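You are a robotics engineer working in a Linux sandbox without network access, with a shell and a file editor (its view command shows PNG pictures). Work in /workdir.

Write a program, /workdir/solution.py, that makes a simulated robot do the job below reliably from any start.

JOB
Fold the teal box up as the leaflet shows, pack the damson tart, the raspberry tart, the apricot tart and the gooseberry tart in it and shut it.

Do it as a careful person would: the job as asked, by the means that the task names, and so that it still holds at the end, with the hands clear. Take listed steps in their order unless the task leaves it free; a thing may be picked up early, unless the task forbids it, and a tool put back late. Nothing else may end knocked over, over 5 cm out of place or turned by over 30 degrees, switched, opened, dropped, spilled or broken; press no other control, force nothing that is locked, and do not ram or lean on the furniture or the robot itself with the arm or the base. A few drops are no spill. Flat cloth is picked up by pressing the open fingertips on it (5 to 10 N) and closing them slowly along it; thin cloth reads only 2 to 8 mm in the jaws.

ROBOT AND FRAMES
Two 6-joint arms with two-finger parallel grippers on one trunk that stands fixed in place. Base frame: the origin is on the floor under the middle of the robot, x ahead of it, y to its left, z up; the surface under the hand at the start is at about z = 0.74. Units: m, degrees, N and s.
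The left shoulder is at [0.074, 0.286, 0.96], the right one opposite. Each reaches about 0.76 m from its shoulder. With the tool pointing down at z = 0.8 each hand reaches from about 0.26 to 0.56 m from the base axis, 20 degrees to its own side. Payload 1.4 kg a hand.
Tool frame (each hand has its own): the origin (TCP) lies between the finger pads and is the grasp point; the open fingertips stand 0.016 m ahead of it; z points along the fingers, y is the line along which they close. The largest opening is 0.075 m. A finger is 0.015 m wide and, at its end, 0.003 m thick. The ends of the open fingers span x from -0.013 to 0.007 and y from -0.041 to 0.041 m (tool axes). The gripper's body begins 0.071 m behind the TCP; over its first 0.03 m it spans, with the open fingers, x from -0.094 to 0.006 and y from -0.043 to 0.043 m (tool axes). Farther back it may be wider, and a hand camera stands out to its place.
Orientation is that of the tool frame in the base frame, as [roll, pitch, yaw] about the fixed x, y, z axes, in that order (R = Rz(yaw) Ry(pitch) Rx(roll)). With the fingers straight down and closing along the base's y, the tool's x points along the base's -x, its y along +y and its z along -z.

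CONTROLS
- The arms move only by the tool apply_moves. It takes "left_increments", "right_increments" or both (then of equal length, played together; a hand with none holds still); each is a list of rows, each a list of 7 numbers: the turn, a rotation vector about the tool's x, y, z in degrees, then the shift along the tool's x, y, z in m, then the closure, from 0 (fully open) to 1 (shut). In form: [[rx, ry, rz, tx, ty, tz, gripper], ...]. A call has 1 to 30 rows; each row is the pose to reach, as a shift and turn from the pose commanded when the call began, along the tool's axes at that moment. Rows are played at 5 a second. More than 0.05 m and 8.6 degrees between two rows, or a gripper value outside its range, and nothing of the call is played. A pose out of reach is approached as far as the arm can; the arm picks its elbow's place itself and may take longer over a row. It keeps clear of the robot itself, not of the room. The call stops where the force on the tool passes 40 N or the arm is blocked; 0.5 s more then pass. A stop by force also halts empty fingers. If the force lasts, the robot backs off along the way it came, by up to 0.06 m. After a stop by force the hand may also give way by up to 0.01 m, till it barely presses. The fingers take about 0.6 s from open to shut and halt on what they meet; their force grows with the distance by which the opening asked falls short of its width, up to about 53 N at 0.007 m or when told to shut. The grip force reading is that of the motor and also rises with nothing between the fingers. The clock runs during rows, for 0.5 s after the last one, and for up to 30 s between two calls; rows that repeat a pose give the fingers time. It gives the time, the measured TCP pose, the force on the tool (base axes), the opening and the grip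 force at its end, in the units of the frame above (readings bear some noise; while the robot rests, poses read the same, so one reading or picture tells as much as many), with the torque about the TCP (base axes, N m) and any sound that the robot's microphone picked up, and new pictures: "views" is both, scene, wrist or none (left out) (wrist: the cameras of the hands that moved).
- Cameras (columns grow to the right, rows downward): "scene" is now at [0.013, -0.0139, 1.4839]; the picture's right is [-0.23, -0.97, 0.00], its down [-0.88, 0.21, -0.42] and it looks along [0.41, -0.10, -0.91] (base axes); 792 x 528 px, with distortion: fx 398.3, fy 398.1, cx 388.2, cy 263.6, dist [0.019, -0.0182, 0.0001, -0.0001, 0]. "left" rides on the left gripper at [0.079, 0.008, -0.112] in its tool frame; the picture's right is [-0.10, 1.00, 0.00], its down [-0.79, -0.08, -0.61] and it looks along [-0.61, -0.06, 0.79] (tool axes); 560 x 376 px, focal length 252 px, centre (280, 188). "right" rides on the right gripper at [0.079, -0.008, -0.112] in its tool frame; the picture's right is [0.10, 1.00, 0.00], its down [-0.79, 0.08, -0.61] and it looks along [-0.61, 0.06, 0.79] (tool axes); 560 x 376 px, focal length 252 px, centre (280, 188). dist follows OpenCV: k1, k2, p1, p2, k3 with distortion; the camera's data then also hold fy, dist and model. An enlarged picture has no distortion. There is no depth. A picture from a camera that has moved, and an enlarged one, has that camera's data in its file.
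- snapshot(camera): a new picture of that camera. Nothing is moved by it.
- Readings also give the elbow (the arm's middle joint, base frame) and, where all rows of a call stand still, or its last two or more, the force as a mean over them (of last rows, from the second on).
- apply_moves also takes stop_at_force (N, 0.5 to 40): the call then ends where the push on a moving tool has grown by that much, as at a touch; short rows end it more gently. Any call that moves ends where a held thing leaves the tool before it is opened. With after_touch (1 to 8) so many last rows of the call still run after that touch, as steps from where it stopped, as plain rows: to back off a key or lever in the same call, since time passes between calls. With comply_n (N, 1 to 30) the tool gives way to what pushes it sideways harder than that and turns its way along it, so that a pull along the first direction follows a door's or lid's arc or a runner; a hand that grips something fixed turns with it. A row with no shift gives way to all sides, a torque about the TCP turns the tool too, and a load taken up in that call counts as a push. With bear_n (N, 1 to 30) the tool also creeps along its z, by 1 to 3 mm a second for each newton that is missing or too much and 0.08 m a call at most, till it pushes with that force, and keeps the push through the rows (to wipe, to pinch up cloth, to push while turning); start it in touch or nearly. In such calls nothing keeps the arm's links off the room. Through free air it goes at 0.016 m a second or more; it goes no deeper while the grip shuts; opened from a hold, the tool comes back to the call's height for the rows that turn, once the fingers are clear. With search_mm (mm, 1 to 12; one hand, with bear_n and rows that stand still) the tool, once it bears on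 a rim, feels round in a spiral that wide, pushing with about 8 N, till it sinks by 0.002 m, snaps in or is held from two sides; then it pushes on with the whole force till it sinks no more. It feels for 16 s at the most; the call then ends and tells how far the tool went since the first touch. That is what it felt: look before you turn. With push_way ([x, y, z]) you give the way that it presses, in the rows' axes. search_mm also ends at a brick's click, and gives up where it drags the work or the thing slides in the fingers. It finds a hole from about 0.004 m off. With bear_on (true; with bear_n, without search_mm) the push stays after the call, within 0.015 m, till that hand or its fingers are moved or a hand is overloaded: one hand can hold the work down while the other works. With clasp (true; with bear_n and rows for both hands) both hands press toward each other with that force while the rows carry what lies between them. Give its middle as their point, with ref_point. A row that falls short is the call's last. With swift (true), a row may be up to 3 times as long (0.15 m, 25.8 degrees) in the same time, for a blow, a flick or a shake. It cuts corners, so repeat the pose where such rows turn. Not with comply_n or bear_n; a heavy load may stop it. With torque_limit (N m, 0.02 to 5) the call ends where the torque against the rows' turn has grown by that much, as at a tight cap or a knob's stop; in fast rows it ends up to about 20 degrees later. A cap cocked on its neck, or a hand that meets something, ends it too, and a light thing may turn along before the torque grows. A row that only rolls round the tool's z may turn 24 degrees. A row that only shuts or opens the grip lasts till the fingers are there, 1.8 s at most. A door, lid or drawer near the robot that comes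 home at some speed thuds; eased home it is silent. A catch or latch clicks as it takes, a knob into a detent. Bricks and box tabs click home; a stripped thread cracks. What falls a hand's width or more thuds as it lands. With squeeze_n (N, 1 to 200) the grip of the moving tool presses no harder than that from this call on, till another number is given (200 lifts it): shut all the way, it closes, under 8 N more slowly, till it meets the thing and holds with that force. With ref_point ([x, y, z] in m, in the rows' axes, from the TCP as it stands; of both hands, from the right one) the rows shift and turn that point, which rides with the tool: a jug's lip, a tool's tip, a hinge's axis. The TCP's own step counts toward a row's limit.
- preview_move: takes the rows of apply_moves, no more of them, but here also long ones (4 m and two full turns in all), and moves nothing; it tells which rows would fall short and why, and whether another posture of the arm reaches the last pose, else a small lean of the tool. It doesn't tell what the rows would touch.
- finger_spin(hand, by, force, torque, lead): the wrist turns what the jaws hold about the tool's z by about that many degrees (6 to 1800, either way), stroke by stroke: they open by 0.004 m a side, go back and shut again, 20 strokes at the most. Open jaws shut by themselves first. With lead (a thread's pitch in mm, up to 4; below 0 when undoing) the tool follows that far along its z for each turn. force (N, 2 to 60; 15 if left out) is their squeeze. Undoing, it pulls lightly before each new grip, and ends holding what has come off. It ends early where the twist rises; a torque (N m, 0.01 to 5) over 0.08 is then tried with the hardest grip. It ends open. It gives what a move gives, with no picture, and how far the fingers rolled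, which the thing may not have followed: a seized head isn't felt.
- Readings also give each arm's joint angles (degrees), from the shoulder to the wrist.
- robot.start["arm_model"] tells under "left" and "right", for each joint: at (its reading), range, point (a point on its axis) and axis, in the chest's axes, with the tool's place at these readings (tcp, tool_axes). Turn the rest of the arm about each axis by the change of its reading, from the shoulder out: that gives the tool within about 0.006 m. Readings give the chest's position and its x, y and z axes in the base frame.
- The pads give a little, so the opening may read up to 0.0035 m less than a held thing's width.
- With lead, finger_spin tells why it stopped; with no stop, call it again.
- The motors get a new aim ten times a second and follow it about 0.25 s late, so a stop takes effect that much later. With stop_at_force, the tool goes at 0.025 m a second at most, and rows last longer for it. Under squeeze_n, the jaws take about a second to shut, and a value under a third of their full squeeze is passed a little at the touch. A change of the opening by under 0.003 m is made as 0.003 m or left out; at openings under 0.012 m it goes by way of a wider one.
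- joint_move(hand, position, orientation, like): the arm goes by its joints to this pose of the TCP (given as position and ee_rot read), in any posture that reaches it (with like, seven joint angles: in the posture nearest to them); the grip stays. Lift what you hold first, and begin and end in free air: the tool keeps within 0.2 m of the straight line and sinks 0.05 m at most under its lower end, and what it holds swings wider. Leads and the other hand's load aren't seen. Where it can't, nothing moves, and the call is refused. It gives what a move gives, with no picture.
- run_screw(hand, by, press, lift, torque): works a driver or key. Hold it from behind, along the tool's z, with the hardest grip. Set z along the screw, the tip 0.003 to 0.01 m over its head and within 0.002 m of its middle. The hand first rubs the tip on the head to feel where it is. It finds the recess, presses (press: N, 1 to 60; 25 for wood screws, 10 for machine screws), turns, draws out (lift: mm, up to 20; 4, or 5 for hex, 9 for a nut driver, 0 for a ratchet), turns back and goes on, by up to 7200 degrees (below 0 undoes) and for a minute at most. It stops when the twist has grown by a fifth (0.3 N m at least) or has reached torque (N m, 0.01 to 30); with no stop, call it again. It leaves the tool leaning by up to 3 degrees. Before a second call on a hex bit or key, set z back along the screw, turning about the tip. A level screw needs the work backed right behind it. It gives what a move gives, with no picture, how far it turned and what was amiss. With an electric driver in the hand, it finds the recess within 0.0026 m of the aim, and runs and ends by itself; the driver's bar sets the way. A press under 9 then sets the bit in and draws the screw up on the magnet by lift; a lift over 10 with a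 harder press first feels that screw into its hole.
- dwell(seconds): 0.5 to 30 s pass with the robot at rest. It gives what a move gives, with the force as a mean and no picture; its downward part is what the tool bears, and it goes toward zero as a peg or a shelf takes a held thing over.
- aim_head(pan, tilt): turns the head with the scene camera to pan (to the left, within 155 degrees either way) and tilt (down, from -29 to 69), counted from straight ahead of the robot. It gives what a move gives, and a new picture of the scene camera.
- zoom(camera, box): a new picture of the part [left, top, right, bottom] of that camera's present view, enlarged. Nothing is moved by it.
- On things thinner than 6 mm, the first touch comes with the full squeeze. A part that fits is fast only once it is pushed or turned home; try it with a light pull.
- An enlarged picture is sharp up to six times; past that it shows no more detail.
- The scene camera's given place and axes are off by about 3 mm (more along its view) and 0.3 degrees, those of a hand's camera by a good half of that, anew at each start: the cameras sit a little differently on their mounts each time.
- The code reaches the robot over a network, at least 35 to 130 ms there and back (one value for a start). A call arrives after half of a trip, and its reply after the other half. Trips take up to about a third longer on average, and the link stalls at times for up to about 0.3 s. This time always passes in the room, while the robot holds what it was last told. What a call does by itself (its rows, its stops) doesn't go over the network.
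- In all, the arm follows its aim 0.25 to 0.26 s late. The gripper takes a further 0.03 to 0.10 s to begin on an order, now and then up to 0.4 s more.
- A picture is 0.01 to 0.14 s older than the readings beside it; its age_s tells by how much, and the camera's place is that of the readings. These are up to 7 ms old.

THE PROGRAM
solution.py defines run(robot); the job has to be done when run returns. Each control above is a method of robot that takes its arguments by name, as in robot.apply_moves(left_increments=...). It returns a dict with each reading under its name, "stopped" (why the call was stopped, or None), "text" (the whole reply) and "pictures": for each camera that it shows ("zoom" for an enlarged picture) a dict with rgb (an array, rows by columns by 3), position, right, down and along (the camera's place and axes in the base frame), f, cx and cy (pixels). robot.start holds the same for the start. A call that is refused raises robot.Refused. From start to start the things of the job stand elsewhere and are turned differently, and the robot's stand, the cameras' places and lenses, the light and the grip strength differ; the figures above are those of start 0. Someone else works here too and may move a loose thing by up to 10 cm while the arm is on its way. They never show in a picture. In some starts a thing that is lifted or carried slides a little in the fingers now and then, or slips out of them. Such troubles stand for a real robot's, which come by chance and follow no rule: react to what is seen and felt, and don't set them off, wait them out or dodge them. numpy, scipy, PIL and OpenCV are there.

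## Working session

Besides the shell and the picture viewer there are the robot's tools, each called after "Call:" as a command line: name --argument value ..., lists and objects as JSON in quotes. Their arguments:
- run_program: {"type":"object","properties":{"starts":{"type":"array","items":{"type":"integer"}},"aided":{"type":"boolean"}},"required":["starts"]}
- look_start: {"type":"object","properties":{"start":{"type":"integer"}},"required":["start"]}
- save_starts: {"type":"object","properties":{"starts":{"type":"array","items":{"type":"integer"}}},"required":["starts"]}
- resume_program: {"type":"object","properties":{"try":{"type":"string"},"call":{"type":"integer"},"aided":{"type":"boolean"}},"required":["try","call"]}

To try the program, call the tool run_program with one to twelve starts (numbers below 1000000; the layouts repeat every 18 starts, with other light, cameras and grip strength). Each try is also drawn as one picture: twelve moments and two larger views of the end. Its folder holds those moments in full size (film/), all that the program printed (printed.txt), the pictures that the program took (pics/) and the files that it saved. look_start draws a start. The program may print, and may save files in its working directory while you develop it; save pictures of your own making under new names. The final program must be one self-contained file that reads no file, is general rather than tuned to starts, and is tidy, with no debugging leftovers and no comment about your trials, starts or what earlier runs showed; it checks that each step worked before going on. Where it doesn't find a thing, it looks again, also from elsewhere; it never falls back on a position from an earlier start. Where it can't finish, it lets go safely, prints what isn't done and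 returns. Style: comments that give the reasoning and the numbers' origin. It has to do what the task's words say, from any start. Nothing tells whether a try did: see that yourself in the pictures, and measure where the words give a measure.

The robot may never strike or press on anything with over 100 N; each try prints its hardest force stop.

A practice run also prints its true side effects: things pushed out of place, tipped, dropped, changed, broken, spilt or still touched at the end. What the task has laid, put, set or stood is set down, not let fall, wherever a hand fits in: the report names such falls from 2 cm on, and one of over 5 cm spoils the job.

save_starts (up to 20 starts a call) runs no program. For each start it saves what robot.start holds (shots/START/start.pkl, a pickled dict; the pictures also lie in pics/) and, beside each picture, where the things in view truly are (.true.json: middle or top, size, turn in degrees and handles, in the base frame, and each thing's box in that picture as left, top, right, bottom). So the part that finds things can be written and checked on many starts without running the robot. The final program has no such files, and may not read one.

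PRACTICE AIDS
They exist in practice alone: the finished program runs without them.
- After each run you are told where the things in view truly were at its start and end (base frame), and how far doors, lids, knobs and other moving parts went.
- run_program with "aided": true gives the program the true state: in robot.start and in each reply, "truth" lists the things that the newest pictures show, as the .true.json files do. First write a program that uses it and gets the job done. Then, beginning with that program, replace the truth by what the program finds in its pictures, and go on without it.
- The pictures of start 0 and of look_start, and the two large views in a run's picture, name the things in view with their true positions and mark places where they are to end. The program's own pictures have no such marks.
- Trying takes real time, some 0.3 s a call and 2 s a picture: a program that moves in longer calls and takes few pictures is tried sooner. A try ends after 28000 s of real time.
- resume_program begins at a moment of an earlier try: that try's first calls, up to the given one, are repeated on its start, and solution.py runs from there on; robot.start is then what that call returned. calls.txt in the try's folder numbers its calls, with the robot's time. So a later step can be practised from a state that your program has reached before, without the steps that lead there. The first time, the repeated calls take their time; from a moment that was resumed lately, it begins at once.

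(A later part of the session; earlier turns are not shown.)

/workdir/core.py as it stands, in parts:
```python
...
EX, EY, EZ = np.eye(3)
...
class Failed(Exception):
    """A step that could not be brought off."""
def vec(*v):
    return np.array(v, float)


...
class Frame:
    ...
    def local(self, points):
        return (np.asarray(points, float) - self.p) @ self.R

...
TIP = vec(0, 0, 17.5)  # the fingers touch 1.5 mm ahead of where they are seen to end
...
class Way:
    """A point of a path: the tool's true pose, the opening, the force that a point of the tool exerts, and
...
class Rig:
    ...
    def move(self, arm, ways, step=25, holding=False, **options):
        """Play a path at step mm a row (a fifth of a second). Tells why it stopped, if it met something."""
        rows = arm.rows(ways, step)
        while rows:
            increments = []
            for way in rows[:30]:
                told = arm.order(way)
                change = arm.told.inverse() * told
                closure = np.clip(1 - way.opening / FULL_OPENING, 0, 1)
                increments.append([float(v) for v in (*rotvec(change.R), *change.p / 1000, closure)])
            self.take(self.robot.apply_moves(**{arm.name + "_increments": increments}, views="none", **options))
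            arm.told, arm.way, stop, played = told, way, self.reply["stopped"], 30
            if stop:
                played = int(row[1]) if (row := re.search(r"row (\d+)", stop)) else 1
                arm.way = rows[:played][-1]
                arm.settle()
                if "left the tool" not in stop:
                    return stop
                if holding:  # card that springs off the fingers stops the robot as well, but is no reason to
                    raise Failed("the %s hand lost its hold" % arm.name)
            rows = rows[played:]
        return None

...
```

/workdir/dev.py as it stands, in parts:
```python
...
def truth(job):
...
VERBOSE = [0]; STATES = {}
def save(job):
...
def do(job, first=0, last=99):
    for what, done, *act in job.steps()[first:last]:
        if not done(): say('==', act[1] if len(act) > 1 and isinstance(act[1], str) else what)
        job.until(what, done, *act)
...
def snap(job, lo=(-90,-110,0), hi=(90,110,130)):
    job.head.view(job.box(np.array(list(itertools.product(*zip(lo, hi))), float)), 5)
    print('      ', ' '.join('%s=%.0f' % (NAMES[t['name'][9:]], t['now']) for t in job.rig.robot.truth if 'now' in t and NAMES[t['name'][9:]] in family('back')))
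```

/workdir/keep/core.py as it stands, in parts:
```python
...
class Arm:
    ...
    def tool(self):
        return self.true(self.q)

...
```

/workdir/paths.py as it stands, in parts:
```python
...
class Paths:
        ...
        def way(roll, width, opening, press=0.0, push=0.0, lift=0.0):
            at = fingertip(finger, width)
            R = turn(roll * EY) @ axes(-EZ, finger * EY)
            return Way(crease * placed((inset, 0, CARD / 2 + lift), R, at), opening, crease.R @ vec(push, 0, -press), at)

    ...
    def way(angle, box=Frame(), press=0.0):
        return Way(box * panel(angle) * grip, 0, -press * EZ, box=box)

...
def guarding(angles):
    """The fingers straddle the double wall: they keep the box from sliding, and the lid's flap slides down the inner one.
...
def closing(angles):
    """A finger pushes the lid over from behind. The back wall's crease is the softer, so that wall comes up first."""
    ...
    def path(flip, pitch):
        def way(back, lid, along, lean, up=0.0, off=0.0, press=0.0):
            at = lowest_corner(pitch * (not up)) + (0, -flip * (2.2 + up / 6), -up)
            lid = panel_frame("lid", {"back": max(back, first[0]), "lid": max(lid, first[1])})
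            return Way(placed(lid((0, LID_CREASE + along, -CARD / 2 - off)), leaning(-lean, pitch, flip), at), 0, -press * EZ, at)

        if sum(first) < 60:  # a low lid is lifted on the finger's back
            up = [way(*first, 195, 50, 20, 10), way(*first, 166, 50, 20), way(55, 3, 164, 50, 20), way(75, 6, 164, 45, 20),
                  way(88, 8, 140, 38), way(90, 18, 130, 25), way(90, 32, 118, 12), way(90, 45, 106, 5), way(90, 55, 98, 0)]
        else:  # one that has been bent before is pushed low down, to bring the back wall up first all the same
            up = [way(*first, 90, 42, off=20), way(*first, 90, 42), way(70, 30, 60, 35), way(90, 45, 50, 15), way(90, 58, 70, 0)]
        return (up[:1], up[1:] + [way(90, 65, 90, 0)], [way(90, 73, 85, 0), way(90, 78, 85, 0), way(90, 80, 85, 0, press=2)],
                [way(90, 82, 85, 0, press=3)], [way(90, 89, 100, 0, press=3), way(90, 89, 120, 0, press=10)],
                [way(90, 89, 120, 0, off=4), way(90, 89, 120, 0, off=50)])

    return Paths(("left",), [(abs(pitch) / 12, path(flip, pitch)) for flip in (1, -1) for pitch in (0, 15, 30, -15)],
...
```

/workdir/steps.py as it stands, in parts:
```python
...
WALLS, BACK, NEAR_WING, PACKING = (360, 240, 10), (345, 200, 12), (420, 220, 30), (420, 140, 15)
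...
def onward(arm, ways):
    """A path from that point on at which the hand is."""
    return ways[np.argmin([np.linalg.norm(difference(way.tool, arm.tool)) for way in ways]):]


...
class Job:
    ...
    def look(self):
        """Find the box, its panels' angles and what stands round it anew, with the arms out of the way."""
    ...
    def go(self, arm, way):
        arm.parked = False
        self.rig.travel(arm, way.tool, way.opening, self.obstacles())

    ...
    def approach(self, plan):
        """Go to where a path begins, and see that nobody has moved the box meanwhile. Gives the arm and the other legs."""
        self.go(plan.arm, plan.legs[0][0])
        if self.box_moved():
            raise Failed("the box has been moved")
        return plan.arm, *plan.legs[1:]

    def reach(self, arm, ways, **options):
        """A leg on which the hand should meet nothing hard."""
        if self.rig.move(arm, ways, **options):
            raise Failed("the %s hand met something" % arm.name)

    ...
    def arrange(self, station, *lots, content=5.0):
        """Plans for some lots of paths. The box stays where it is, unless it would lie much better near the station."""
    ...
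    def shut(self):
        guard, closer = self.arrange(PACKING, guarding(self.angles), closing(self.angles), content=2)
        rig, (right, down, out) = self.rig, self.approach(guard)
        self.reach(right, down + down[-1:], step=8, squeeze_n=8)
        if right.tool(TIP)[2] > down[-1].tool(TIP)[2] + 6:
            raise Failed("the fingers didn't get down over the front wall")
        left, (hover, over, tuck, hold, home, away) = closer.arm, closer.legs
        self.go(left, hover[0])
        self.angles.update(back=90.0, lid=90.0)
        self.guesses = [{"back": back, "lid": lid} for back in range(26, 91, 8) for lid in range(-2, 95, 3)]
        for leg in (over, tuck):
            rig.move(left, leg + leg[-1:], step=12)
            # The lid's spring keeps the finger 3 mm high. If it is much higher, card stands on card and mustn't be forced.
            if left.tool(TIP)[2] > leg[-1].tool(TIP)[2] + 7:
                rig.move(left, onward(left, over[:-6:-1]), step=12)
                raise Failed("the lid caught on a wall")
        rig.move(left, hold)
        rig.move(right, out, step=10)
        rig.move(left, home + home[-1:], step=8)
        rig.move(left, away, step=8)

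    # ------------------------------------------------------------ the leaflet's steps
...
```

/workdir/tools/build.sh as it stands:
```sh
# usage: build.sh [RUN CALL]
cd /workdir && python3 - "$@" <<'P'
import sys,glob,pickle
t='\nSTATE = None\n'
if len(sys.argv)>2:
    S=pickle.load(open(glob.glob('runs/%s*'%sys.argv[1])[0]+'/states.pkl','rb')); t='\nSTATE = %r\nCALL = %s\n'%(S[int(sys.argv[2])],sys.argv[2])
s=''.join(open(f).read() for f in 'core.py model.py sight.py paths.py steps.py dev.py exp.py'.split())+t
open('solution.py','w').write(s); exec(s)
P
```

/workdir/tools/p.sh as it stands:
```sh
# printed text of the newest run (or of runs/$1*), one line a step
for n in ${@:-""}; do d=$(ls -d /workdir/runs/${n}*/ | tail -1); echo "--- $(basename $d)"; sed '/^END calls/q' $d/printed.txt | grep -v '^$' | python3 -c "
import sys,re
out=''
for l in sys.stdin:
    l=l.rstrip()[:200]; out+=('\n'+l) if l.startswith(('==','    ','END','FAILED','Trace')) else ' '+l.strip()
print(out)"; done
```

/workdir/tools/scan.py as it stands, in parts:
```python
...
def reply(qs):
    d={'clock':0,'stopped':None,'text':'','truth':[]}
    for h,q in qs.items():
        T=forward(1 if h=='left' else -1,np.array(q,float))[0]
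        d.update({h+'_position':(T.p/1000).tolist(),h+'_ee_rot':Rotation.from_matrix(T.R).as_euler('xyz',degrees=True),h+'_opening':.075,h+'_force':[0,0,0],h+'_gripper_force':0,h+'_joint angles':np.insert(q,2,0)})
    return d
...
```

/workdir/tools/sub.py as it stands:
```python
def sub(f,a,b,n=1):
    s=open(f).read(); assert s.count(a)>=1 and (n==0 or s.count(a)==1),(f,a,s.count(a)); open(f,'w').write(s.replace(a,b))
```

View /workdir/runs/054_start2/film.png

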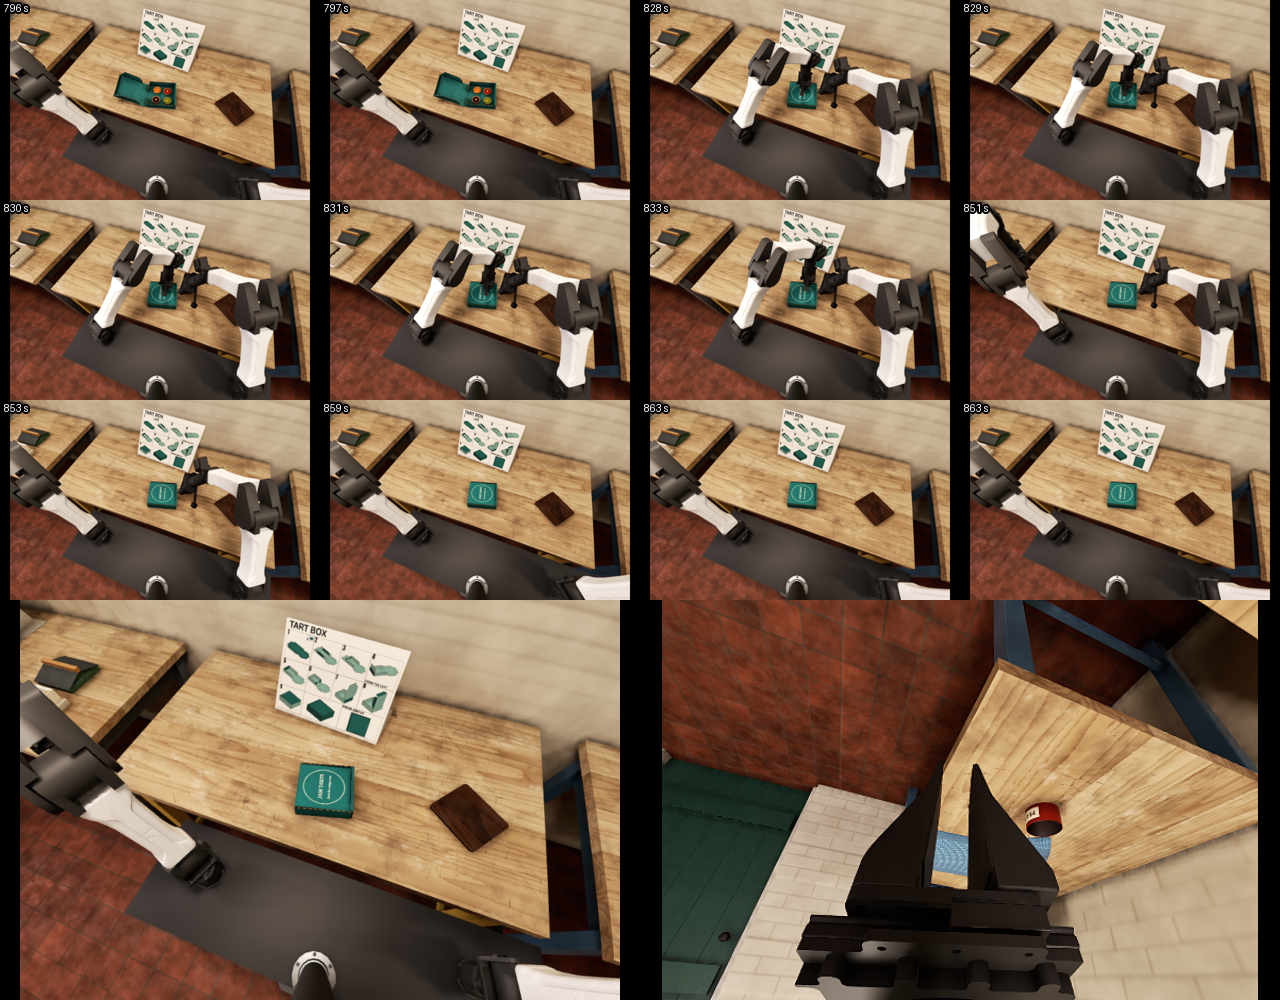

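```bash
cd /workdir && cat > exp.py <<'E'
def main(job):
    job.look(); self = job
    guard, closer = self.arrange(PACKING, guarding(self.angles), closing(self.angles), content=2)
    rig, (right, down, out) = self.rig, self.approach(guard)
    self.reach(right, down + down[-1:], step=8, squeeze_n=8)
    left, (hover, over, tuck, hold, home, away) = closer.arm, closer.legs
    self.go(left, hover[0])
    def show(tag):
        T = truth(job)[1]
        print('    %-10s at' % tag, job.box.local(left.tool(TIP)), 'F', (left.force @ job.box.R).round(), ' '.join('%s=%.1f' % (k, T[k]) for k in ('back', 'lid', 'flap', 'wingL', 'wingR', 'bearL', 'bearR', 'sideL', 'sideR', 'front', 'top', 'inner')), 'CLICK' if 'click' in rig.reply['text'].lower() else '')
        return T
    for leg in (over, tuck):
        rig.move(left, leg + leg[-1:], step=12); show('leg')
    rig.move(left, hold); rig.move(right, out, step=10); show('out')
    save(job); print('    saved', rig.robot.calls)
    rig.move(left, home[:1], step=8); show('home')
    base = Way(home[-1].tool, 0)
    def at(dz, f=(0, 0, 0)): return Way(base.tool + dz * EZ, 0, job.box.R @ vec(*f), home[-1].at)
    def test():
        for dz in (-4, 0, 5, 12):
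            rig.move(left, [at(dz)] * 2, step=3); T = show('up %d' % dz)
        return T['back'] + T['lid'] > 179
    for dz, f, wait in ((-7, (0, 0, -3), 0.5), (-7, (0, 0, -3), 6), (-7, (0, 0, -12), 1), (-7, (0, -6, -12), 1), (-7, (0, 0, -25), 2), (-7, (0, 0, -5), 30)):
        rig.move(left, [at(-4), at(dz, f), at(dz, f)], step=4); rig.wait(wait); show('press %d %d %d' % (f[1], f[2], wait))
        if test(): break
    rig.move(left, away, step=4); show('away'); rig.wait(20); snap(job); show('later')
E
sh tools/build.sh 065 698
```

```text
(no output)
```

Call:
resume_program --try "065_start25" --call 698 --aided true

```text
start 25: the program ran to its end; ended at 1659 s after 26 calls; force stops 0; side effects: none; picture: runs/068_start25/film.png
truly, at the start (base frame, m): teal box middle [0.488, 0.114, 0.741], turned -16.0 degrees; damson tart middle [0.429, -0.376, 0.761], turned 12.0 degrees; teal box inside top [0.489, 0.116, 0.743], turned -16.0 degrees; raspberry tart middle [0.511, -0.358, 0.761], turned 35.0 degrees; apricot tart middle [0.41, -0.288, 0.761], turned 58.0 degrees; gooseberry tart middle [0.492, -0.27, 0.761], turned 81.0 degrees; teal box left front ear middle [0.356, 0.035, 0.741], turned to -0.0 degrees (shut 90.0, open 0.0); teal box left side middle [0.387, 0.143, 0.741], turned to 0.0 degrees (shut 90.0, open 0.0); teal box wall top middle [0.45, -0.019, 0.741], turned to -0.0 degrees (shut 90.0, open 0.0); teal box front wall middle [0.458, 0.008, 0.741], turned to -0.0 degrees (shut 90.0, open 0.0); teal box inner wall middle [0.443, -0.045, 0.741], turned to 0.0 degrees (shut 90.0, open 0.0); teal box left back ear middle [0.417, 0.249, 0.741], turned to 0.0 degrees (shut 90.0, open 0.0); teal box right front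 ear middle [0.559, -0.023, 0.741], turned to -0.0 degrees (shut 90.0, open 0.0); teal box back wall middle [0.518, 0.221, 0.741], turned to -0.0 degrees (shut 90.0, open 0.0); teal box right side middle [0.59, 0.085, 0.741], turned to 0.0 degrees (shut 90.0, open 0.0); cooling board middle [0.46, -0.323, 0.746], turned 12.0 degrees
truly, at the end (base frame, m): teal box middle [0.417, 0.117, 0.741], turned 14.0 degrees; teal box wall top middle [0.438, 0.036, 0.79], turned to 84.2 degrees (shut 90.0, open 0.0); teal box front wall middle [0.439, 0.033, 0.766], turned to 89.4 degrees (shut 90.0, open 0.0); teal box inner wall middle [0.437, 0.04, 0.767], turned to 94.9 degrees (shut 90.0, open 0.0); teal box lid flap middle [0.436, 0.043, 0.763], turned to 88.5 degrees (shut 90.0, open 0.0); teal box lid middle [0.416, 0.122, 0.786], turned to 91.8 degrees (shut 90.0, open 0.0); teal box left front ear middle [0.387, 0.023, 0.766], turned to 89.6 degrees (shut 90.0, open 0.0); teal box right lid wing middle [0.492, 0.138, 0.768], turned to 87.8 degrees (shut 90.0, open 0.0); teal box right side middle [0.496, 0.137, 0.766], turned to 89.4 degrees (shut 90.0, open 0.0); teal box left lid wing middle [0.341, 0.1, 0.768], turned to 87.8 degrees (shut 90.0, open 0.0); teal box left side middle [0.338, 0.097, 0.766], turned to 89.8 degrees (shut 90.0, open 0.0); teal box back wall middle [0.396, 0.201, 0.766], turned to 90.5 degrees (shut 90.0, open 0.0); teal box left back ear middle [0.344, 0.184, 0.766], turned to 90.0 degrees (shut 90.0, open 0.0); cooling board middle [0.46, -0.323, 0.746], turned 12.0 degrees; box leaflet middle [0.8, 0.262, 0.873], turned -95.0 degrees
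truly, parts that move: teal box left front ear turns from 90 (shut) to 0 (open) degrees: -0 at the start, -0 to 89.6 on the way, 89.6 at the end; teal box left side turns from 90 (shut) to 0 (open) degrees: 0 at the start, 0 to 89.8 on the way, 89.8 at the end; teal box wall top turns from 90 (shut) to 0 (open) degrees: -0 at the start, -0 to 84.2 on the way, 84.2 at the end; teal box front wall turns from 90 (shut) to 0 (open) degrees: -0 at the start, -0 to 89.5 on the way, 89.4 at the end; teal box inner wall turns from 90 (shut) to 0 (open) degrees: 0 at the start, 0 to 94.9 on the way, 94.9 at the end; teal box left back ear turns from 90 (shut) to 0 (open) degrees: 0 at the start, 0 to 90 on the way, 90 at the end; teal box right front ear turns from 90 (shut) to 0 (open) degrees: -0 at the start, -0 to -0 on the way, -0 at the end; teal box back wall turns from 90 (shut) to 0 (open) degrees: -0 at the start, -0 to 90.5 on the way, 90.5 at the end























































































































































































































































































































































































































































































































































































































































































































































































































































































































































































































































































































































































































































































































































































































































































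





























































































































































































































































































































































































































































































































































































































































































































































































































































































#704 s90 (412 121 15) front=90 back=26 flap=87 bearR=83 wingR=87 bearL=86 wingL=86 damson at [35.2 32.8] raspberry at [-34.9  33.3] apricot at [ 36.2 -34.4] gooseberry at [-34.1 -36.6] clicks 2
  main r7 l8
```

```bash
cd /workdir && sh tools/p.sh
```

```text
--- 068_start25
 #704 s90 (412 121 15) front=90 back=26 flap=87 bearR=83 wingR=87 bearL=86 wingL=86 damson at [35.2 32.8] raspberry at [-34.9  33.3] apricot at [ 36.2 -34.4] gooseberry at [-34.1 -36.6] clicks 2 main r7 l8
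    leg        at [-1.1  7.6 89.9] F [ 1. -0.  2.] back=90.5 lid=62.7 flap=87.0 wingL=87.6 wingR=87.2 bearL=85.8 bearR=83.4 sideL=89.8 sideR=89.3 front=89.4 top=84.2 inner=94.9
    leg        at [-1.2  6.6 67.4] F [-0.  1.  5.] back=90.3 lid=76.9 flap=104.7 wingL=87.7 wingR=87.5 bearL=85.8 bearR=83.4 sideL=89.8 sideR=89.3 front=89.5 top=84.2 inner=94.9
    out        at [-0.4  6.4 62.1] F [-1.  0.  3.] back=89.9 lid=81.2 flap=95.2 wingL=87.7 wingR=87.6 bearL=85.8 bearR=83.4 sideL=89.8 sideR=89.3 front=89.4 top=84.2 inner=94.9
    saved 714
    home       at [-0.3 -8.5 51.6] F [-5.  5.  2.] back=90.4 lid=88.5 flap=91.6 wingL=87.8 wingR=87.7 bearL=85.8 bearR=83.4 sideL=89.8 sideR=89.3 front=89.4 top=84.2 inner=94.9
    press 0 -3 0 at [ -0.1 -28.4  45. ] F [-1.  2.  3.] back=90.5 lid=91.8 flap=88.5 wingL=87.8 wingR=87.8 bearL=85.8 bearR=83.4 sideL=89.8 sideR=89.4 front=89.4 top=84.2 inner=94.9
    up -4      at [  0.4 -30.5  48.1] F [ 3. -3. -0.] back=90.5 lid=91.8 flap=88.5 wingL=87.8 wingR=87.8 bearL=85.8 bearR=83.4 sideL=89.8 sideR=89.4 front=89.4 top=84.2 inner=94.9
    up 0       at [  0.9 -31.1  52.2] F [-0. -0. -1.] back=90.5 lid=91.8 flap=88.5 wingL=87.8 wingR=87.8 bearL=85.8 bearR=83.4 sideL=89.8 sideR=89.4 front=89.4 top=84.2 inner=94.9
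    up 5       at [  0.3 -30.6  56.5] F [ 2. -1. -1.] back=90.5 lid=91.8 flap=88.5 wingL=87.8 wingR=87.8 bearL=85.8 bearR=83.4 sideL=89.8 sideR=89.4 front=89.4 top=84.2 inner=94.9
    up 12      at [  0.2 -30.5  62.9] F [ 2. -0. -2.] back=90.5 lid=91.8 flap=88.5 wingL=87.8 wingR=87.8 bearL=85.8 bearR=83.4 sideL=89.8 sideR=89.4 front=89.4 top=84.2 inner=94.9
    away       at [ -0.1 -29.9 101.9] F [ 1. -2. -1.] back=90.5 lid=91.8 flap=88.5 wingL=87.8 wingR=87.8 bearL=85.8 bearR=83.4 sideL=89.8 sideR=89.4 front=89.4 top=84.2 inner=94.9
       flap=88 lid=92 wingR=88 wingL=88
    later      at [ -0.  -29.9 101.8] F [ 1. -1. -1.] back=26.4 lid=91.8 flap=88.5 wingL=87.8 wingR=87.8 bearL=85.8 bearR=83.4 sideL=89.8 sideR=89.4 front=89.4 top=84.2 inner=94.9
END calls 724 real 100s
```

```bash
cd /workdir && python3 - <<'E'
s=open('exp.py').read()
i=s.index('    def test():')
s=s[:i]+'''    def test():
        rig.move(left, [at(8)] * 2, step=8); T = show('up')
        return T['back'] + T['lid'] > 179
    for dz, f, wait in ((-3, (0, 0, -3), -1), (-7, (0, 0, -3), -1), (-7, (0, 0, -3), -3), (0, (0, 0, -3), 3), (-1.5, (0, 0, -3), 3), (-3, (0, 0, -3), 3), (-4.5, (0, 0, -3), 3), (-7, (0, 0, -3), 0), (-7, (0, 0, -3), 3)):
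        if wait < 0: rig.move(left, [at(dz, f)] * -wait + [at(8)], step=8); show('dip %.1f %d' % (dz, wait))
        else:
            rig.move(left, [at(dz, f)] * 2, step=8); show('press %.1f' % dz)
            if wait: rig.wait(wait); show('waited')
        if test(): break
    rig.move(left, away, step=4); show('away')
'''
s=s.replace("('back', 'lid', 'flap', 'wingL', 'wingR', 'bearL', 'bearR', 'sideL', 'sideR', 'front', 'top', 'inner')","('back', 'lid', 'flap', 'wingL', 'wingR')")
open('exp.py','w').write(s)
E
sh tools/build.sh 065 698
```

```text
(no output)
```

Call:
resume_program --try "065_start25" --call 698 --aided true

```text
start 25: the program ran to its end; ended at 1650 s after 30 calls; force stops 0; side effects: none; picture: runs/069_start25/film.png
truly, at the start (base frame, m): teal box middle [0.488, 0.114, 0.741], turned -16.0 degrees; damson tart middle [0.429, -0.376, 0.761], turned 12.0 degrees; teal box inside top [0.489, 0.116, 0.743], turned -16.0 degrees; raspberry tart middle [0.511, -0.358, 0.761], turned 35.0 degrees; apricot tart middle [0.41, -0.288, 0.761], turned 58.0 degrees; gooseberry tart middle [0.492, -0.27, 0.761], turned 81.0 degrees; teal box left front ear middle [0.356, 0.035, 0.741], turned to -0.0 degrees (shut 90.0, open 0.0); teal box left side middle [0.387, 0.143, 0.741], turned to 0.0 degrees (shut 90.0, open 0.0); teal box wall top middle [0.45, -0.019, 0.741], turned to -0.0 degrees (shut 90.0, open 0.0); teal box front wall middle [0.458, 0.008, 0.741], turned to -0.0 degrees (shut 90.0, open 0.0); teal box inner wall middle [0.443, -0.045, 0.741], turned to 0.0 degrees (shut 90.0, open 0.0); teal box left back ear middle [0.417, 0.249, 0.741], turned to 0.0 degrees (shut 90.0, open 0.0); teal box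 right front ear middle [0.559, -0.023, 0.741], turned to -0.0 degrees (shut 90.0, open 0.0); teal box back wall middle [0.518, 0.221, 0.741], turned to -0.0 degrees (shut 90.0, open 0.0); teal box right side middle [0.59, 0.085, 0.741], turned to 0.0 degrees (shut 90.0, open 0.0); cooling board middle [0.46, -0.323, 0.746], turned 12.0 degrees
truly, at the end (base frame, m): teal box middle [0.417, 0.117, 0.741], turned 14.0 degrees; damson tart middle [0.443, 0.159, 0.752], turned 13.0 degrees; teal box inside top [0.417, 0.119, 0.743], turned 14.0 degrees; raspberry tart middle [0.375, 0.141, 0.752], turned 54.0 degrees; apricot tart middle [0.461, 0.093, 0.752], turned 44.0 degrees; gooseberry tart middle [0.393, 0.073, 0.752], turned -174.0 degrees; teal box wall top middle [0.438, 0.036, 0.79], turned to 84.2 degrees (shut 90.0, open 0.0); teal box lid flap middle [0.436, 0.045, 0.771], turned to 87.3 degrees (shut 90.0, open 0.0); teal box front wall middle [0.438, 0.033, 0.766], turned to 89.4 degrees (shut 90.0, open 0.0); teal box inner wall middle [0.437, 0.04, 0.767], turned to 94.9 degrees (shut 90.0, open 0.0); teal box lid middle [0.415, 0.124, 0.79], turned to 92.3 degrees (shut 90.0, open 0.0); teal box right lid wing middle [0.491, 0.14, 0.772], turned to 87.8 degrees (shut 90.0, open 0.0); teal box left lid wing middle [0.341, 0.102, 0.772], turned to 87.8 degrees (shut 90.0, open 0.0); teal box right side middle [0.496, 0.138, 0.766], turned to 89.6 degrees (shut 90.0, open 0.0); teal box left side middle [0.338, 0.097, 0.766], turned to 89.7 degrees (shut 90.0, open 0.0); teal box back wall middle [0.395, 0.202, 0.766], turned to 87.3 degrees (shut 90.0, open 0.0)
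truly, parts that move: teal box left front ear turns from 90 (shut) to 0 (open) degrees: -0 at the start, -0 to 89.6 on the way, 89.6 at the end; teal box left side turns from 90 (shut) to 0 (open) degrees: 0 at the start, 0 to 89.8 on the way, 89.7 at the end; teal box wall top turns from 90 (shut) to 0 (open) degrees: -0 at the start, -0 to 84.2 on the way, 84.2 at the end; teal box front wall turns from 90 (shut) to 0 (open) degrees: -0 at the start, -0 to 89.5 on the way, 89.4 at the end; teal box inner wall turns from 90 (shut) to 0 (open) degrees: 0 at the start, 0 to 94.9 on the way, 94.9 at the end; teal box left back ear turns from 90 (shut) to 0 (open) degrees: 0 at the start, 0 to 86.2 on the way, 86.2 at the end; teal box right front ear turns from 90 (shut) to 0 (open) degrees: -0 at the start, -0 to -0 on the way, -0 at the end; teal box back wall turns from 90 (shut) to 0 (open) degrees: -0 at the start, -0 to 90.5 on the way, 87.3 at the end



















































































































































































































































































































































































































































































































































































































































































































































































































































































































































































































































































































































































































































































































































































































































































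

































































































































































































































































































































































































































































































































































































































































































































































































































































































#704 s90 (412 121 15) front=90 back=26 flap=87 bearR=83 wingR=87 bearL=86 wingL=86 damson at [35.2 32.8] raspberry at [-34.9  33.3] apricot at [ 36.2 -34.4] gooseberry at [-34.1 -36.6] clicks 2
  main r7 l8
```

```bash
cd /workdir && sh tools/p.sh
```

```text
--- 069_start25
 #704 s90 (412 121 15) front=90 back=26 flap=87 bearR=83 wingR=87 bearL=86 wingL=86 damson at [35.2 32.8] raspberry at [-34.9  33.3] apricot at [ 36.2 -34.4] gooseberry at [-34.1 -36.6] clicks 2 main r7 l8
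    leg        at [-0.7  8.  90.3] F [-0. -0.  3.] back=90.5 lid=62.6 flap=87.0 wingL=87.6 wingR=87.2
    leg        at [-0.7  6.3 67.2] F [0. 2. 5.] back=90.4 lid=77.1 flap=105.2 wingL=87.7 wingR=87.5
    out        at [-0.7  6.1 62.4] F [ 0. -1.  3.] back=90.0 lid=81.0 flap=95.4 wingL=87.7 wingR=87.5
    saved 714
    home       at [-1.1 -8.8 51.2] F [-4.  4.  1.] back=90.5 lid=88.6 flap=91.5 wingL=87.8 wingR=87.7
    dip -3.0 -1 at [  0.2 -29.9  59.8] F [ 6. -5. -0.] back=87.5 lid=87.9 flap=90.5 wingL=87.8 wingR=87.7
    up         at [  0.1 -29.7  59.5] F [ 3. -1. -0.] back=87.5 lid=87.9 flap=90.5 wingL=87.8 wingR=87.7
    dip -7.0 -1 at [  0.5 -31.7  60.7] F [ 4. -2. -1.] back=87.0 lid=88.2 flap=90.0 wingL=87.8 wingR=87.8
    up         at [  0.5 -31.2  61.2] F [ 2.  0. -1.] back=87.0 lid=88.2 flap=90.0 wingL=87.8 wingR=87.8
    dip -7.0 -3 at [ -0.7 -31.4  60.5] F [ 5. -5. -2.] back=87.0 lid=88.5 flap=89.8 wingL=87.8 wingR=87.8
    up         at [ -0.7 -31.2  60.3] F [ 2. -1. -2.] back=87.0 lid=88.5 flap=89.8 wingL=87.8 wingR=87.8
    press 0.0  at [ -0.2 -30.6  51.9] F [0. 0. 2.] back=87.2 lid=91.5 flap=87.9 wingL=87.8 wingR=87.8
    waited     at [ -0.2 -30.6  51.9] F [ 1. -0.  2.] back=87.2 lid=91.5 flap=87.9 wingL=87.8 wingR=87.8
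    up         at [  0.  -30.8  60.3] F [ 1.  0. -2.] back=87.3 lid=91.6 flap=87.8 wingL=87.8 wingR=87.8
    press -1.5 at [  0.  -30.2  50.6] F [-1. -0.  2.] back=87.3 lid=92.3 flap=87.3 wingL=87.8 wingR=87.8
    waited     at [  0.  -30.2  50.6] F [-1.  1.  3.] back=87.3 lid=92.3 flap=87.3 wingL=87.8 wingR=87.8
    up         at [ -0.3 -30.7  59.8] F [ 1. -1. -1.] back=87.3 lid=92.3 flap=87.3 wingL=87.8 wingR=87.8
    away       at [ -0.6 -30.4 102.8] F [-3.  3. -2.] back=87.3 lid=92.3 flap=87.3 wingL=87.8 wingR=87.8
END calls 728 real 107s
```

```bash
cd /workdir
python3 - <<'E'
exec(open('tools/sub.py').read())
sub('paths.py','''                  way(88, 8, 140, 38), way(90, 18, 130, 25), way(90, 32, 118, 12), way(90, 45, 106, 5), way(90, 55, 98, 0)]
        else:  # one that has been bent before is pushed low down, to bring the back wall up first all the same
            up = [way(*first, 90, 42, off=20), way(*first, 90, 42), way(70, 30, 60, 35), way(90, 45, 50, 15), way(90, 58, 70, 0)]
        return (up[:1], up[1:] + [way(90, 65, 90, 0)], [way(90, 73, 85, 0), way(90, 78, 85, 0), way(90, 80, 85, 0, press=2)],
                [way(90, 82, 85, 0, press=3)], [way(90, 89, 100, 0, press=3), way(90, 89, 120, 0, press=10)],
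                [way(90, 89, 120, 0, off=4), way(90, 89, 120, 0, off=50)])
''','''                  way(88, 8, 140, 38), way(90, 18, 130, 25), way(90, 32, 118, 12), way(90, 45, 106, 5), way(90, 55, 98, 0),
                  way(90, 65, 90, 0), way(90, 73, 85, 0), way(90, 78, 85, 0)]
        else:  # one that has been bent before is pushed by its crease and stroked forward, which keeps the back wall up
            up = [way(*first, 60, 42, off=20), way(*first, 60, 42), way(70, 35, 30, 35), way(92, 48, 14, 15), way(92, 56, 22, 5),
                  way(90, 65, 34, 0), way(90, 73, 50, 0), way(90, 78, 68, 0)]
        return (up[:1], up[1:-2], up[-2:] + [way(90, 82, 85, 0, press=3)], [way(90, 89, 100, 0, press=3), way(90, 91, 120, 0, press=3)],
                [way(90, 91, 120, 0, off=10), way(90, 91, 120, 0, off=50)])
''')
sub('steps.py','''        left, (hover, over, tuck, hold, home, away) = closer.arm, closer.legs''','''        left, (hover, over, tuck, home, away) = closer.arm, closer.legs''')
sub('steps.py','''            # The lid's spring keeps the finger 3 mm high. If it is much higher, card stands on card and mustn't be forced.
            if left.tool(TIP)[2] > leg[-1].tool(TIP)[2] + 7:
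                rig.move(left, onward(left, over[:-6:-1]), step=12)
                raise Failed("the lid caught on a wall")
        rig.move(left, hold)
        rig.move(right, out, step=10)
        rig.move(left, home + home[-1:], step=8)
        rig.move(left, away, step=8)
''','''            # The lid's spring keeps the finger 2 mm high. If it is much higher, card stands on card and mustn't be forced.
            if left.tool(TIP)[2] > leg[-1].tool(TIP)[2] + 5:
                rig.move(left, onward(left, (over + tuck)[:-9:-1]), step=12)
                raise Failed("the lid caught on a wall")
        rig.move(right, out, step=10)
        rig.move(left, home, step=8)
        rig.wait(6)  # a lid that is let go at once springs open again
        rig.move(left, away[:1], step=3)
        rig.move(left, away[1:])
''')
sub('core.py','''                if "left the tool" not in stop:
                    return stop
                if holding:  # card that springs off the fingers stops the robot as well, but is no reason to
''','''                if "left the tool" not in stop:
                    return stop
                if holding:  # else it was only card that sprang off the fingers, and the path goes on
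''')
E
cat > exp.py <<'E'
def main(job):
    job.look(); VERBOSE[0]=1
    wait, move = job.rig.wait, job.rig.move
    def quick(arm, ways, **k):
        if sys._getframe(1).f_code.co_name == 'shut' and len(ways) == 2 and k.get('step') == 8 and arm is job.left:
            move(arm, [Way(arm.way.tool + 70 * EZ, 0)], step=8); job.rig.move = slow; raise Failed('test')
        return move(arm, ways, **k)
    def slow(arm, ways, **k):
        if sys._getframe(1).f_code.co_name == 'shut' and arm is job.left:
            for w in ways: r = move(arm, [w], **k)
            return r
        return move(arm, ways, **k)
    job.rig.move = quick
    do(job,19)
E
sh tools/build.sh 065 698
```

```text
(no output)
```

Call:
resume_program --try "065_start25" --call 698 --aided true

```text
start 25: the program ran to its end; ended at 1745 s after 65 calls; force stops 0; side effects: none; picture: runs/070_start25/film.png
truly, at the start (base frame, m): teal box middle [0.488, 0.114, 0.741], turned -16.0 degrees; damson tart middle [0.429, -0.376, 0.761], turned 12.0 degrees; teal box inside top [0.489, 0.116, 0.743], turned -16.0 degrees; raspberry tart middle [0.511, -0.358, 0.761], turned 35.0 degrees; apricot tart middle [0.41, -0.288, 0.761], turned 58.0 degrees; gooseberry tart middle [0.492, -0.27, 0.761], turned 81.0 degrees; teal box left front ear middle [0.356, 0.035, 0.741], turned to -0.0 degrees (shut 90.0, open 0.0); teal box left side middle [0.387, 0.143, 0.741], turned to 0.0 degrees (shut 90.0, open 0.0); teal box wall top middle [0.45, -0.019, 0.741], turned to -0.0 degrees (shut 90.0, open 0.0); teal box front wall middle [0.458, 0.008, 0.741], turned to -0.0 degrees (shut 90.0, open 0.0); teal box inner wall middle [0.443, -0.045, 0.741], turned to 0.0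 degrees (shut 90.0, open 0.0); teal box left back ear middle [0.417, 0.249, 0.741], turned to 0.0 degrees (shut 90.0, open 0.0); teal box right front ear middle [0.559, -0.023, 0.741], turned to -0.0 degrees (shut 90.0, open 0.0); teal box back wall middle [0.518, 0.221, 0.741], turned to -0.0 degrees (shut 90.0, open 0.0); teal box right side middle [0.59, 0.085, 0.741], turned to 0.0 degrees (shut 90.0, open 0.0); cooling board middle [0.46, -0.323, 0.746], turned 12.0 degrees
truly, at the end (base frame, m): teal box middle [0.427, 0.074, 0.741], turned 12.0 degrees; damson tart middle [0.454, 0.115, 0.752], turned 11.0 degrees; teal box inside top [0.427, 0.076, 0.743], turned 12.0 degrees; raspberry tart middle [0.385, 0.1, 0.752], turned 53.0 degrees; apricot tart middle [0.47, 0.048, 0.752], turned 42.0 degrees; gooseberry tart middle [0.401, 0.03, 0.752], turned -176.0 degrees
truly, parts that move: teal box left front ear turns from 90 (shut) to 0 (open) degrees: -0 at the start, -0 to 89.6 on the way, 89.6 at the end; teal box left side turns from 90 (shut) to 0 (open) degrees: 0 at the start, 0 to 89.8 on the way, 89.7 at the end; teal box wall top turns from 90 (shut) to 0 (open) degrees: -0 at the start, -0 to 84.2 on the way, 84.2 at the end; teal box front wall turns from 90 (shut) to 0 (open) degrees: -0 at the start, -0 to 89.5 on the way, 89.4 at the end; teal box inner wall turns from 90 (shut) to 0 (open) degrees: 0 at the start, 0 to 94.9 on the way, 94.9 at the end; teal box left back ear turns from 90 (shut) to 0 (open) degrees: 0 at the start, 0 to 90.1 on the way, 90.1 at the end; teal box right front ear turns from 90 (shut) to 0 (open) degrees: -0 at the start, -0 to -0 on the way, -0 at the end; teal box back wall turns from 90 (shut) to 0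 (open) degrees: -0 at the start, -0 to 90.6 on the way, 90.5 at the end























































































































































































































































































































































































































































































































































































































































































































































































































































































































































































































































































































































































































































































































































































































































































































































































































































































































































































































































































































































































































































































































































































































































































































































































































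






















































































































  shut r7 l8
#763 s62!! (416 105 -167) back=91 lid=94
```

```bash
cd /workdir && sh tools/p.sh | cut -c1-170 | head -60
```

```text
--- 070_start25
 #704 s90 (412 121 15) front=90 back=26 flap=87 bearR=83 wingR=87 bearL=86 wingL=86 damson at [35.2 32.8] raspberry at [-34.9  33.3] apricot at [ 36.2 -34.4] gooseberry a
== shutting the lid shut r7 l8
    quick:r at [  0.8 -79.5  80.7] e [0.8 1.6 0.7] F [ 1. -1.  2.] o40.6 g0 top=84 inner=95 back=29
    quick:r at [ -0.8 -80.9  36.1] e [-0.8  0.2  0.1] F [-1.  1.  1.] o18.5 g0
    quick:l at [  0.7 294.5  88. ] e [ 0.7 -0.5 -0.8] F [-5. -3.  1.] o0.0 g12 back=26
    quick:l at [-1.3  6.  90.4] e [-1.3  0.3  1.1] F [-2.  3.  2.] o0.0 g12 back=90 lid=62 wingL=88
    quick:l at [-0.8  3.5 63.1] e [-0.8  0.9 -0.1] F [ 5. -3.  3.] o0.0 g12 lid=80 flap=107
    quick:r at [ -12.1 -105.    76.9] e [ 0.8  0.2 -1. ] F [ 6.  2. -3.] o21.6 g0 flap=96
    quick:l at [ -0.5   4.9 131.3] e [-0.5  0.1 -1.9] F [-1.  2. -2.] o0.0 g12 back=79 lid=60 flap=87 shutting the lid: test
    slow:r at [ -12.  -105.3   76.5] e [ 0.1 -0.2 -0.1] F [-2.  0.  0.] o21.6 g0
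    slow:r at [ -11.9 -105.1   76.6] e [ 0.2 -0.  -0. ] F [-1. -0.  1.] o37.4 g0
    slow:r at [ -24.7 -126.5  114.7] e [-0.7  0.1  0.3] F [ 5.  1. -1.] o37.4 g0
    slow:l at [ -0.5   4.6 131.6] e [-0.  -0.3  0.2] F [-3.  3. -1.] o0.0 g12
    slow:l at [ -0.5   5.1 131.7] e [-0.   0.2  0.3] F [ 1. -0.  0.] o16.1 g0 back=80
    slow:l at [ -0.3   5.7 175.7] e [-0.   1.  -0.8] F [ 6. -4.  1.] o16.1 g0 back=69 lid=56
    slow:l at [-123.7  546.3  279.6] e [ 0.9 -0.5  0.3] F [3. 6. 5.] o16.1 g0 back=90 lid=42 bearR=86 bearL=87
    slow:r at [-448.3 -642.5  278.4] e [ 0.6  1.8 -0.2] F [ 1. -4.  2.] o37.4 g0 top=86 inner=93 lid=90 bearR=83 bearL=86 wingL=86 #728 s92 (416 124 13) back=46 lid=43 sh
    slow:r at [  0.2 -81.1  78. ] e [ 0.2  0.  -2. ] F [11.  3. -2.] o42.5 g0 top=84 inner=95
    slow:r at [  0.7 -81.   36.1] e [0.7 0.1 0.1] F [10.  1. -1.] o20.6 g1
    slow:l at [  0.5 145.3  95.8] e [0.5 1.1 1.1] F [ 0. -0.  2.] o0.0 g11 flap=87
    slow:l at [ -1.  124.3  97.4] e [-1.   1.7  0.9] F [ 4.  1. -2.] o0.0 g11
    slow:l at [-0.  94.4 76.4] e [-0.   1.3  1.2] F [1. 1. 1.] o0.0 g11 back=65 lid=46 flap=90 bearR=88
    slow:l at [-0.8 74.3 63. ] e [-0.8 -0.9  3. ] F [-4.  2.  3.] o0.0 g11 back=82 lid=62 flap=87 bearR=89 bearL=89
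    slow:l at [-1.2 70.4 63.3] e [-1.2  3.4  0.5] F [-5.  4.  1.] o0.0 g12 back=85 lid=60
    slow:l at [-1.1 59.6 66.5] e [-1.1  3.2  0.8] F [-3.  3.  1.] o0.0 g11 back=88
    slow:l at [-0.9 59.5 66.5] e [-0.9  3.1  0.8] F [-3.  4. -0.] o0.0 g11
    slow:l at [-1.5 43.3 67. ] e [-1.5  4.1  1.1] F [-4.  4.  1.] o0.0 g12 back=90 lid=66
    slow:l at [-2.7 29.2 66.7] e [-2.7  8.8  1.2] F [-3.  5.  3.] o0.0 g11 lid=70 flap=92
    slow:l at [-3.5 27.6 65.7] e [-3.5 24.9  2.5] F [-4. 10. 10.] o0.0 g11
    slow:l at [-3.5 27.5 65.7] e [-3.5 24.9  2.5] F [-3.  8. 10.] o0.0 g11
    slow:r at [  -0.5 -110.1   74. ] e [-0.5 -0.3 -2.9] F [ 2.  2. -1.] o20.4 g0 lid=75 flap=84
    slow:l at [-3.9  9.2 60.8] e [-3.9 22.5  7.7] F [-1.  8. 19.] o0.0 g11
    slow:l at [-5.8  4.4 60.4] e [-5.8 37.8 11.1] F [ 0. 11. 22.] o0.0 g11
    slow:l at [ -1.2 -30.8  58. ] e [-1.2  2.8 -1.3] F [-0.  2. -1.] o0.0 g12 lid=84 flap=52 bearL=87
    slow:l at [  0.3 -32.5  97.3] e [ 0.3  1.8 -2. ] F [-0.  0. -2.] o0.0 g11
    slow:l at [-144.   541.3  278.1] e [-0.7 -0.5 -1.2] F [3. 6. 4.] o0.0 g12 bearR=86
    slow:r at [-435.4 -656.4  277.8] e [ 0.2  1.1 -0.7] F [ 0.  4. -5.] o20.4 g0 top=86 inner=93 lid=90 flap=90 #763 s62!! (416 105 -167) back=91 lid=94
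END calls 763 real 298s
```

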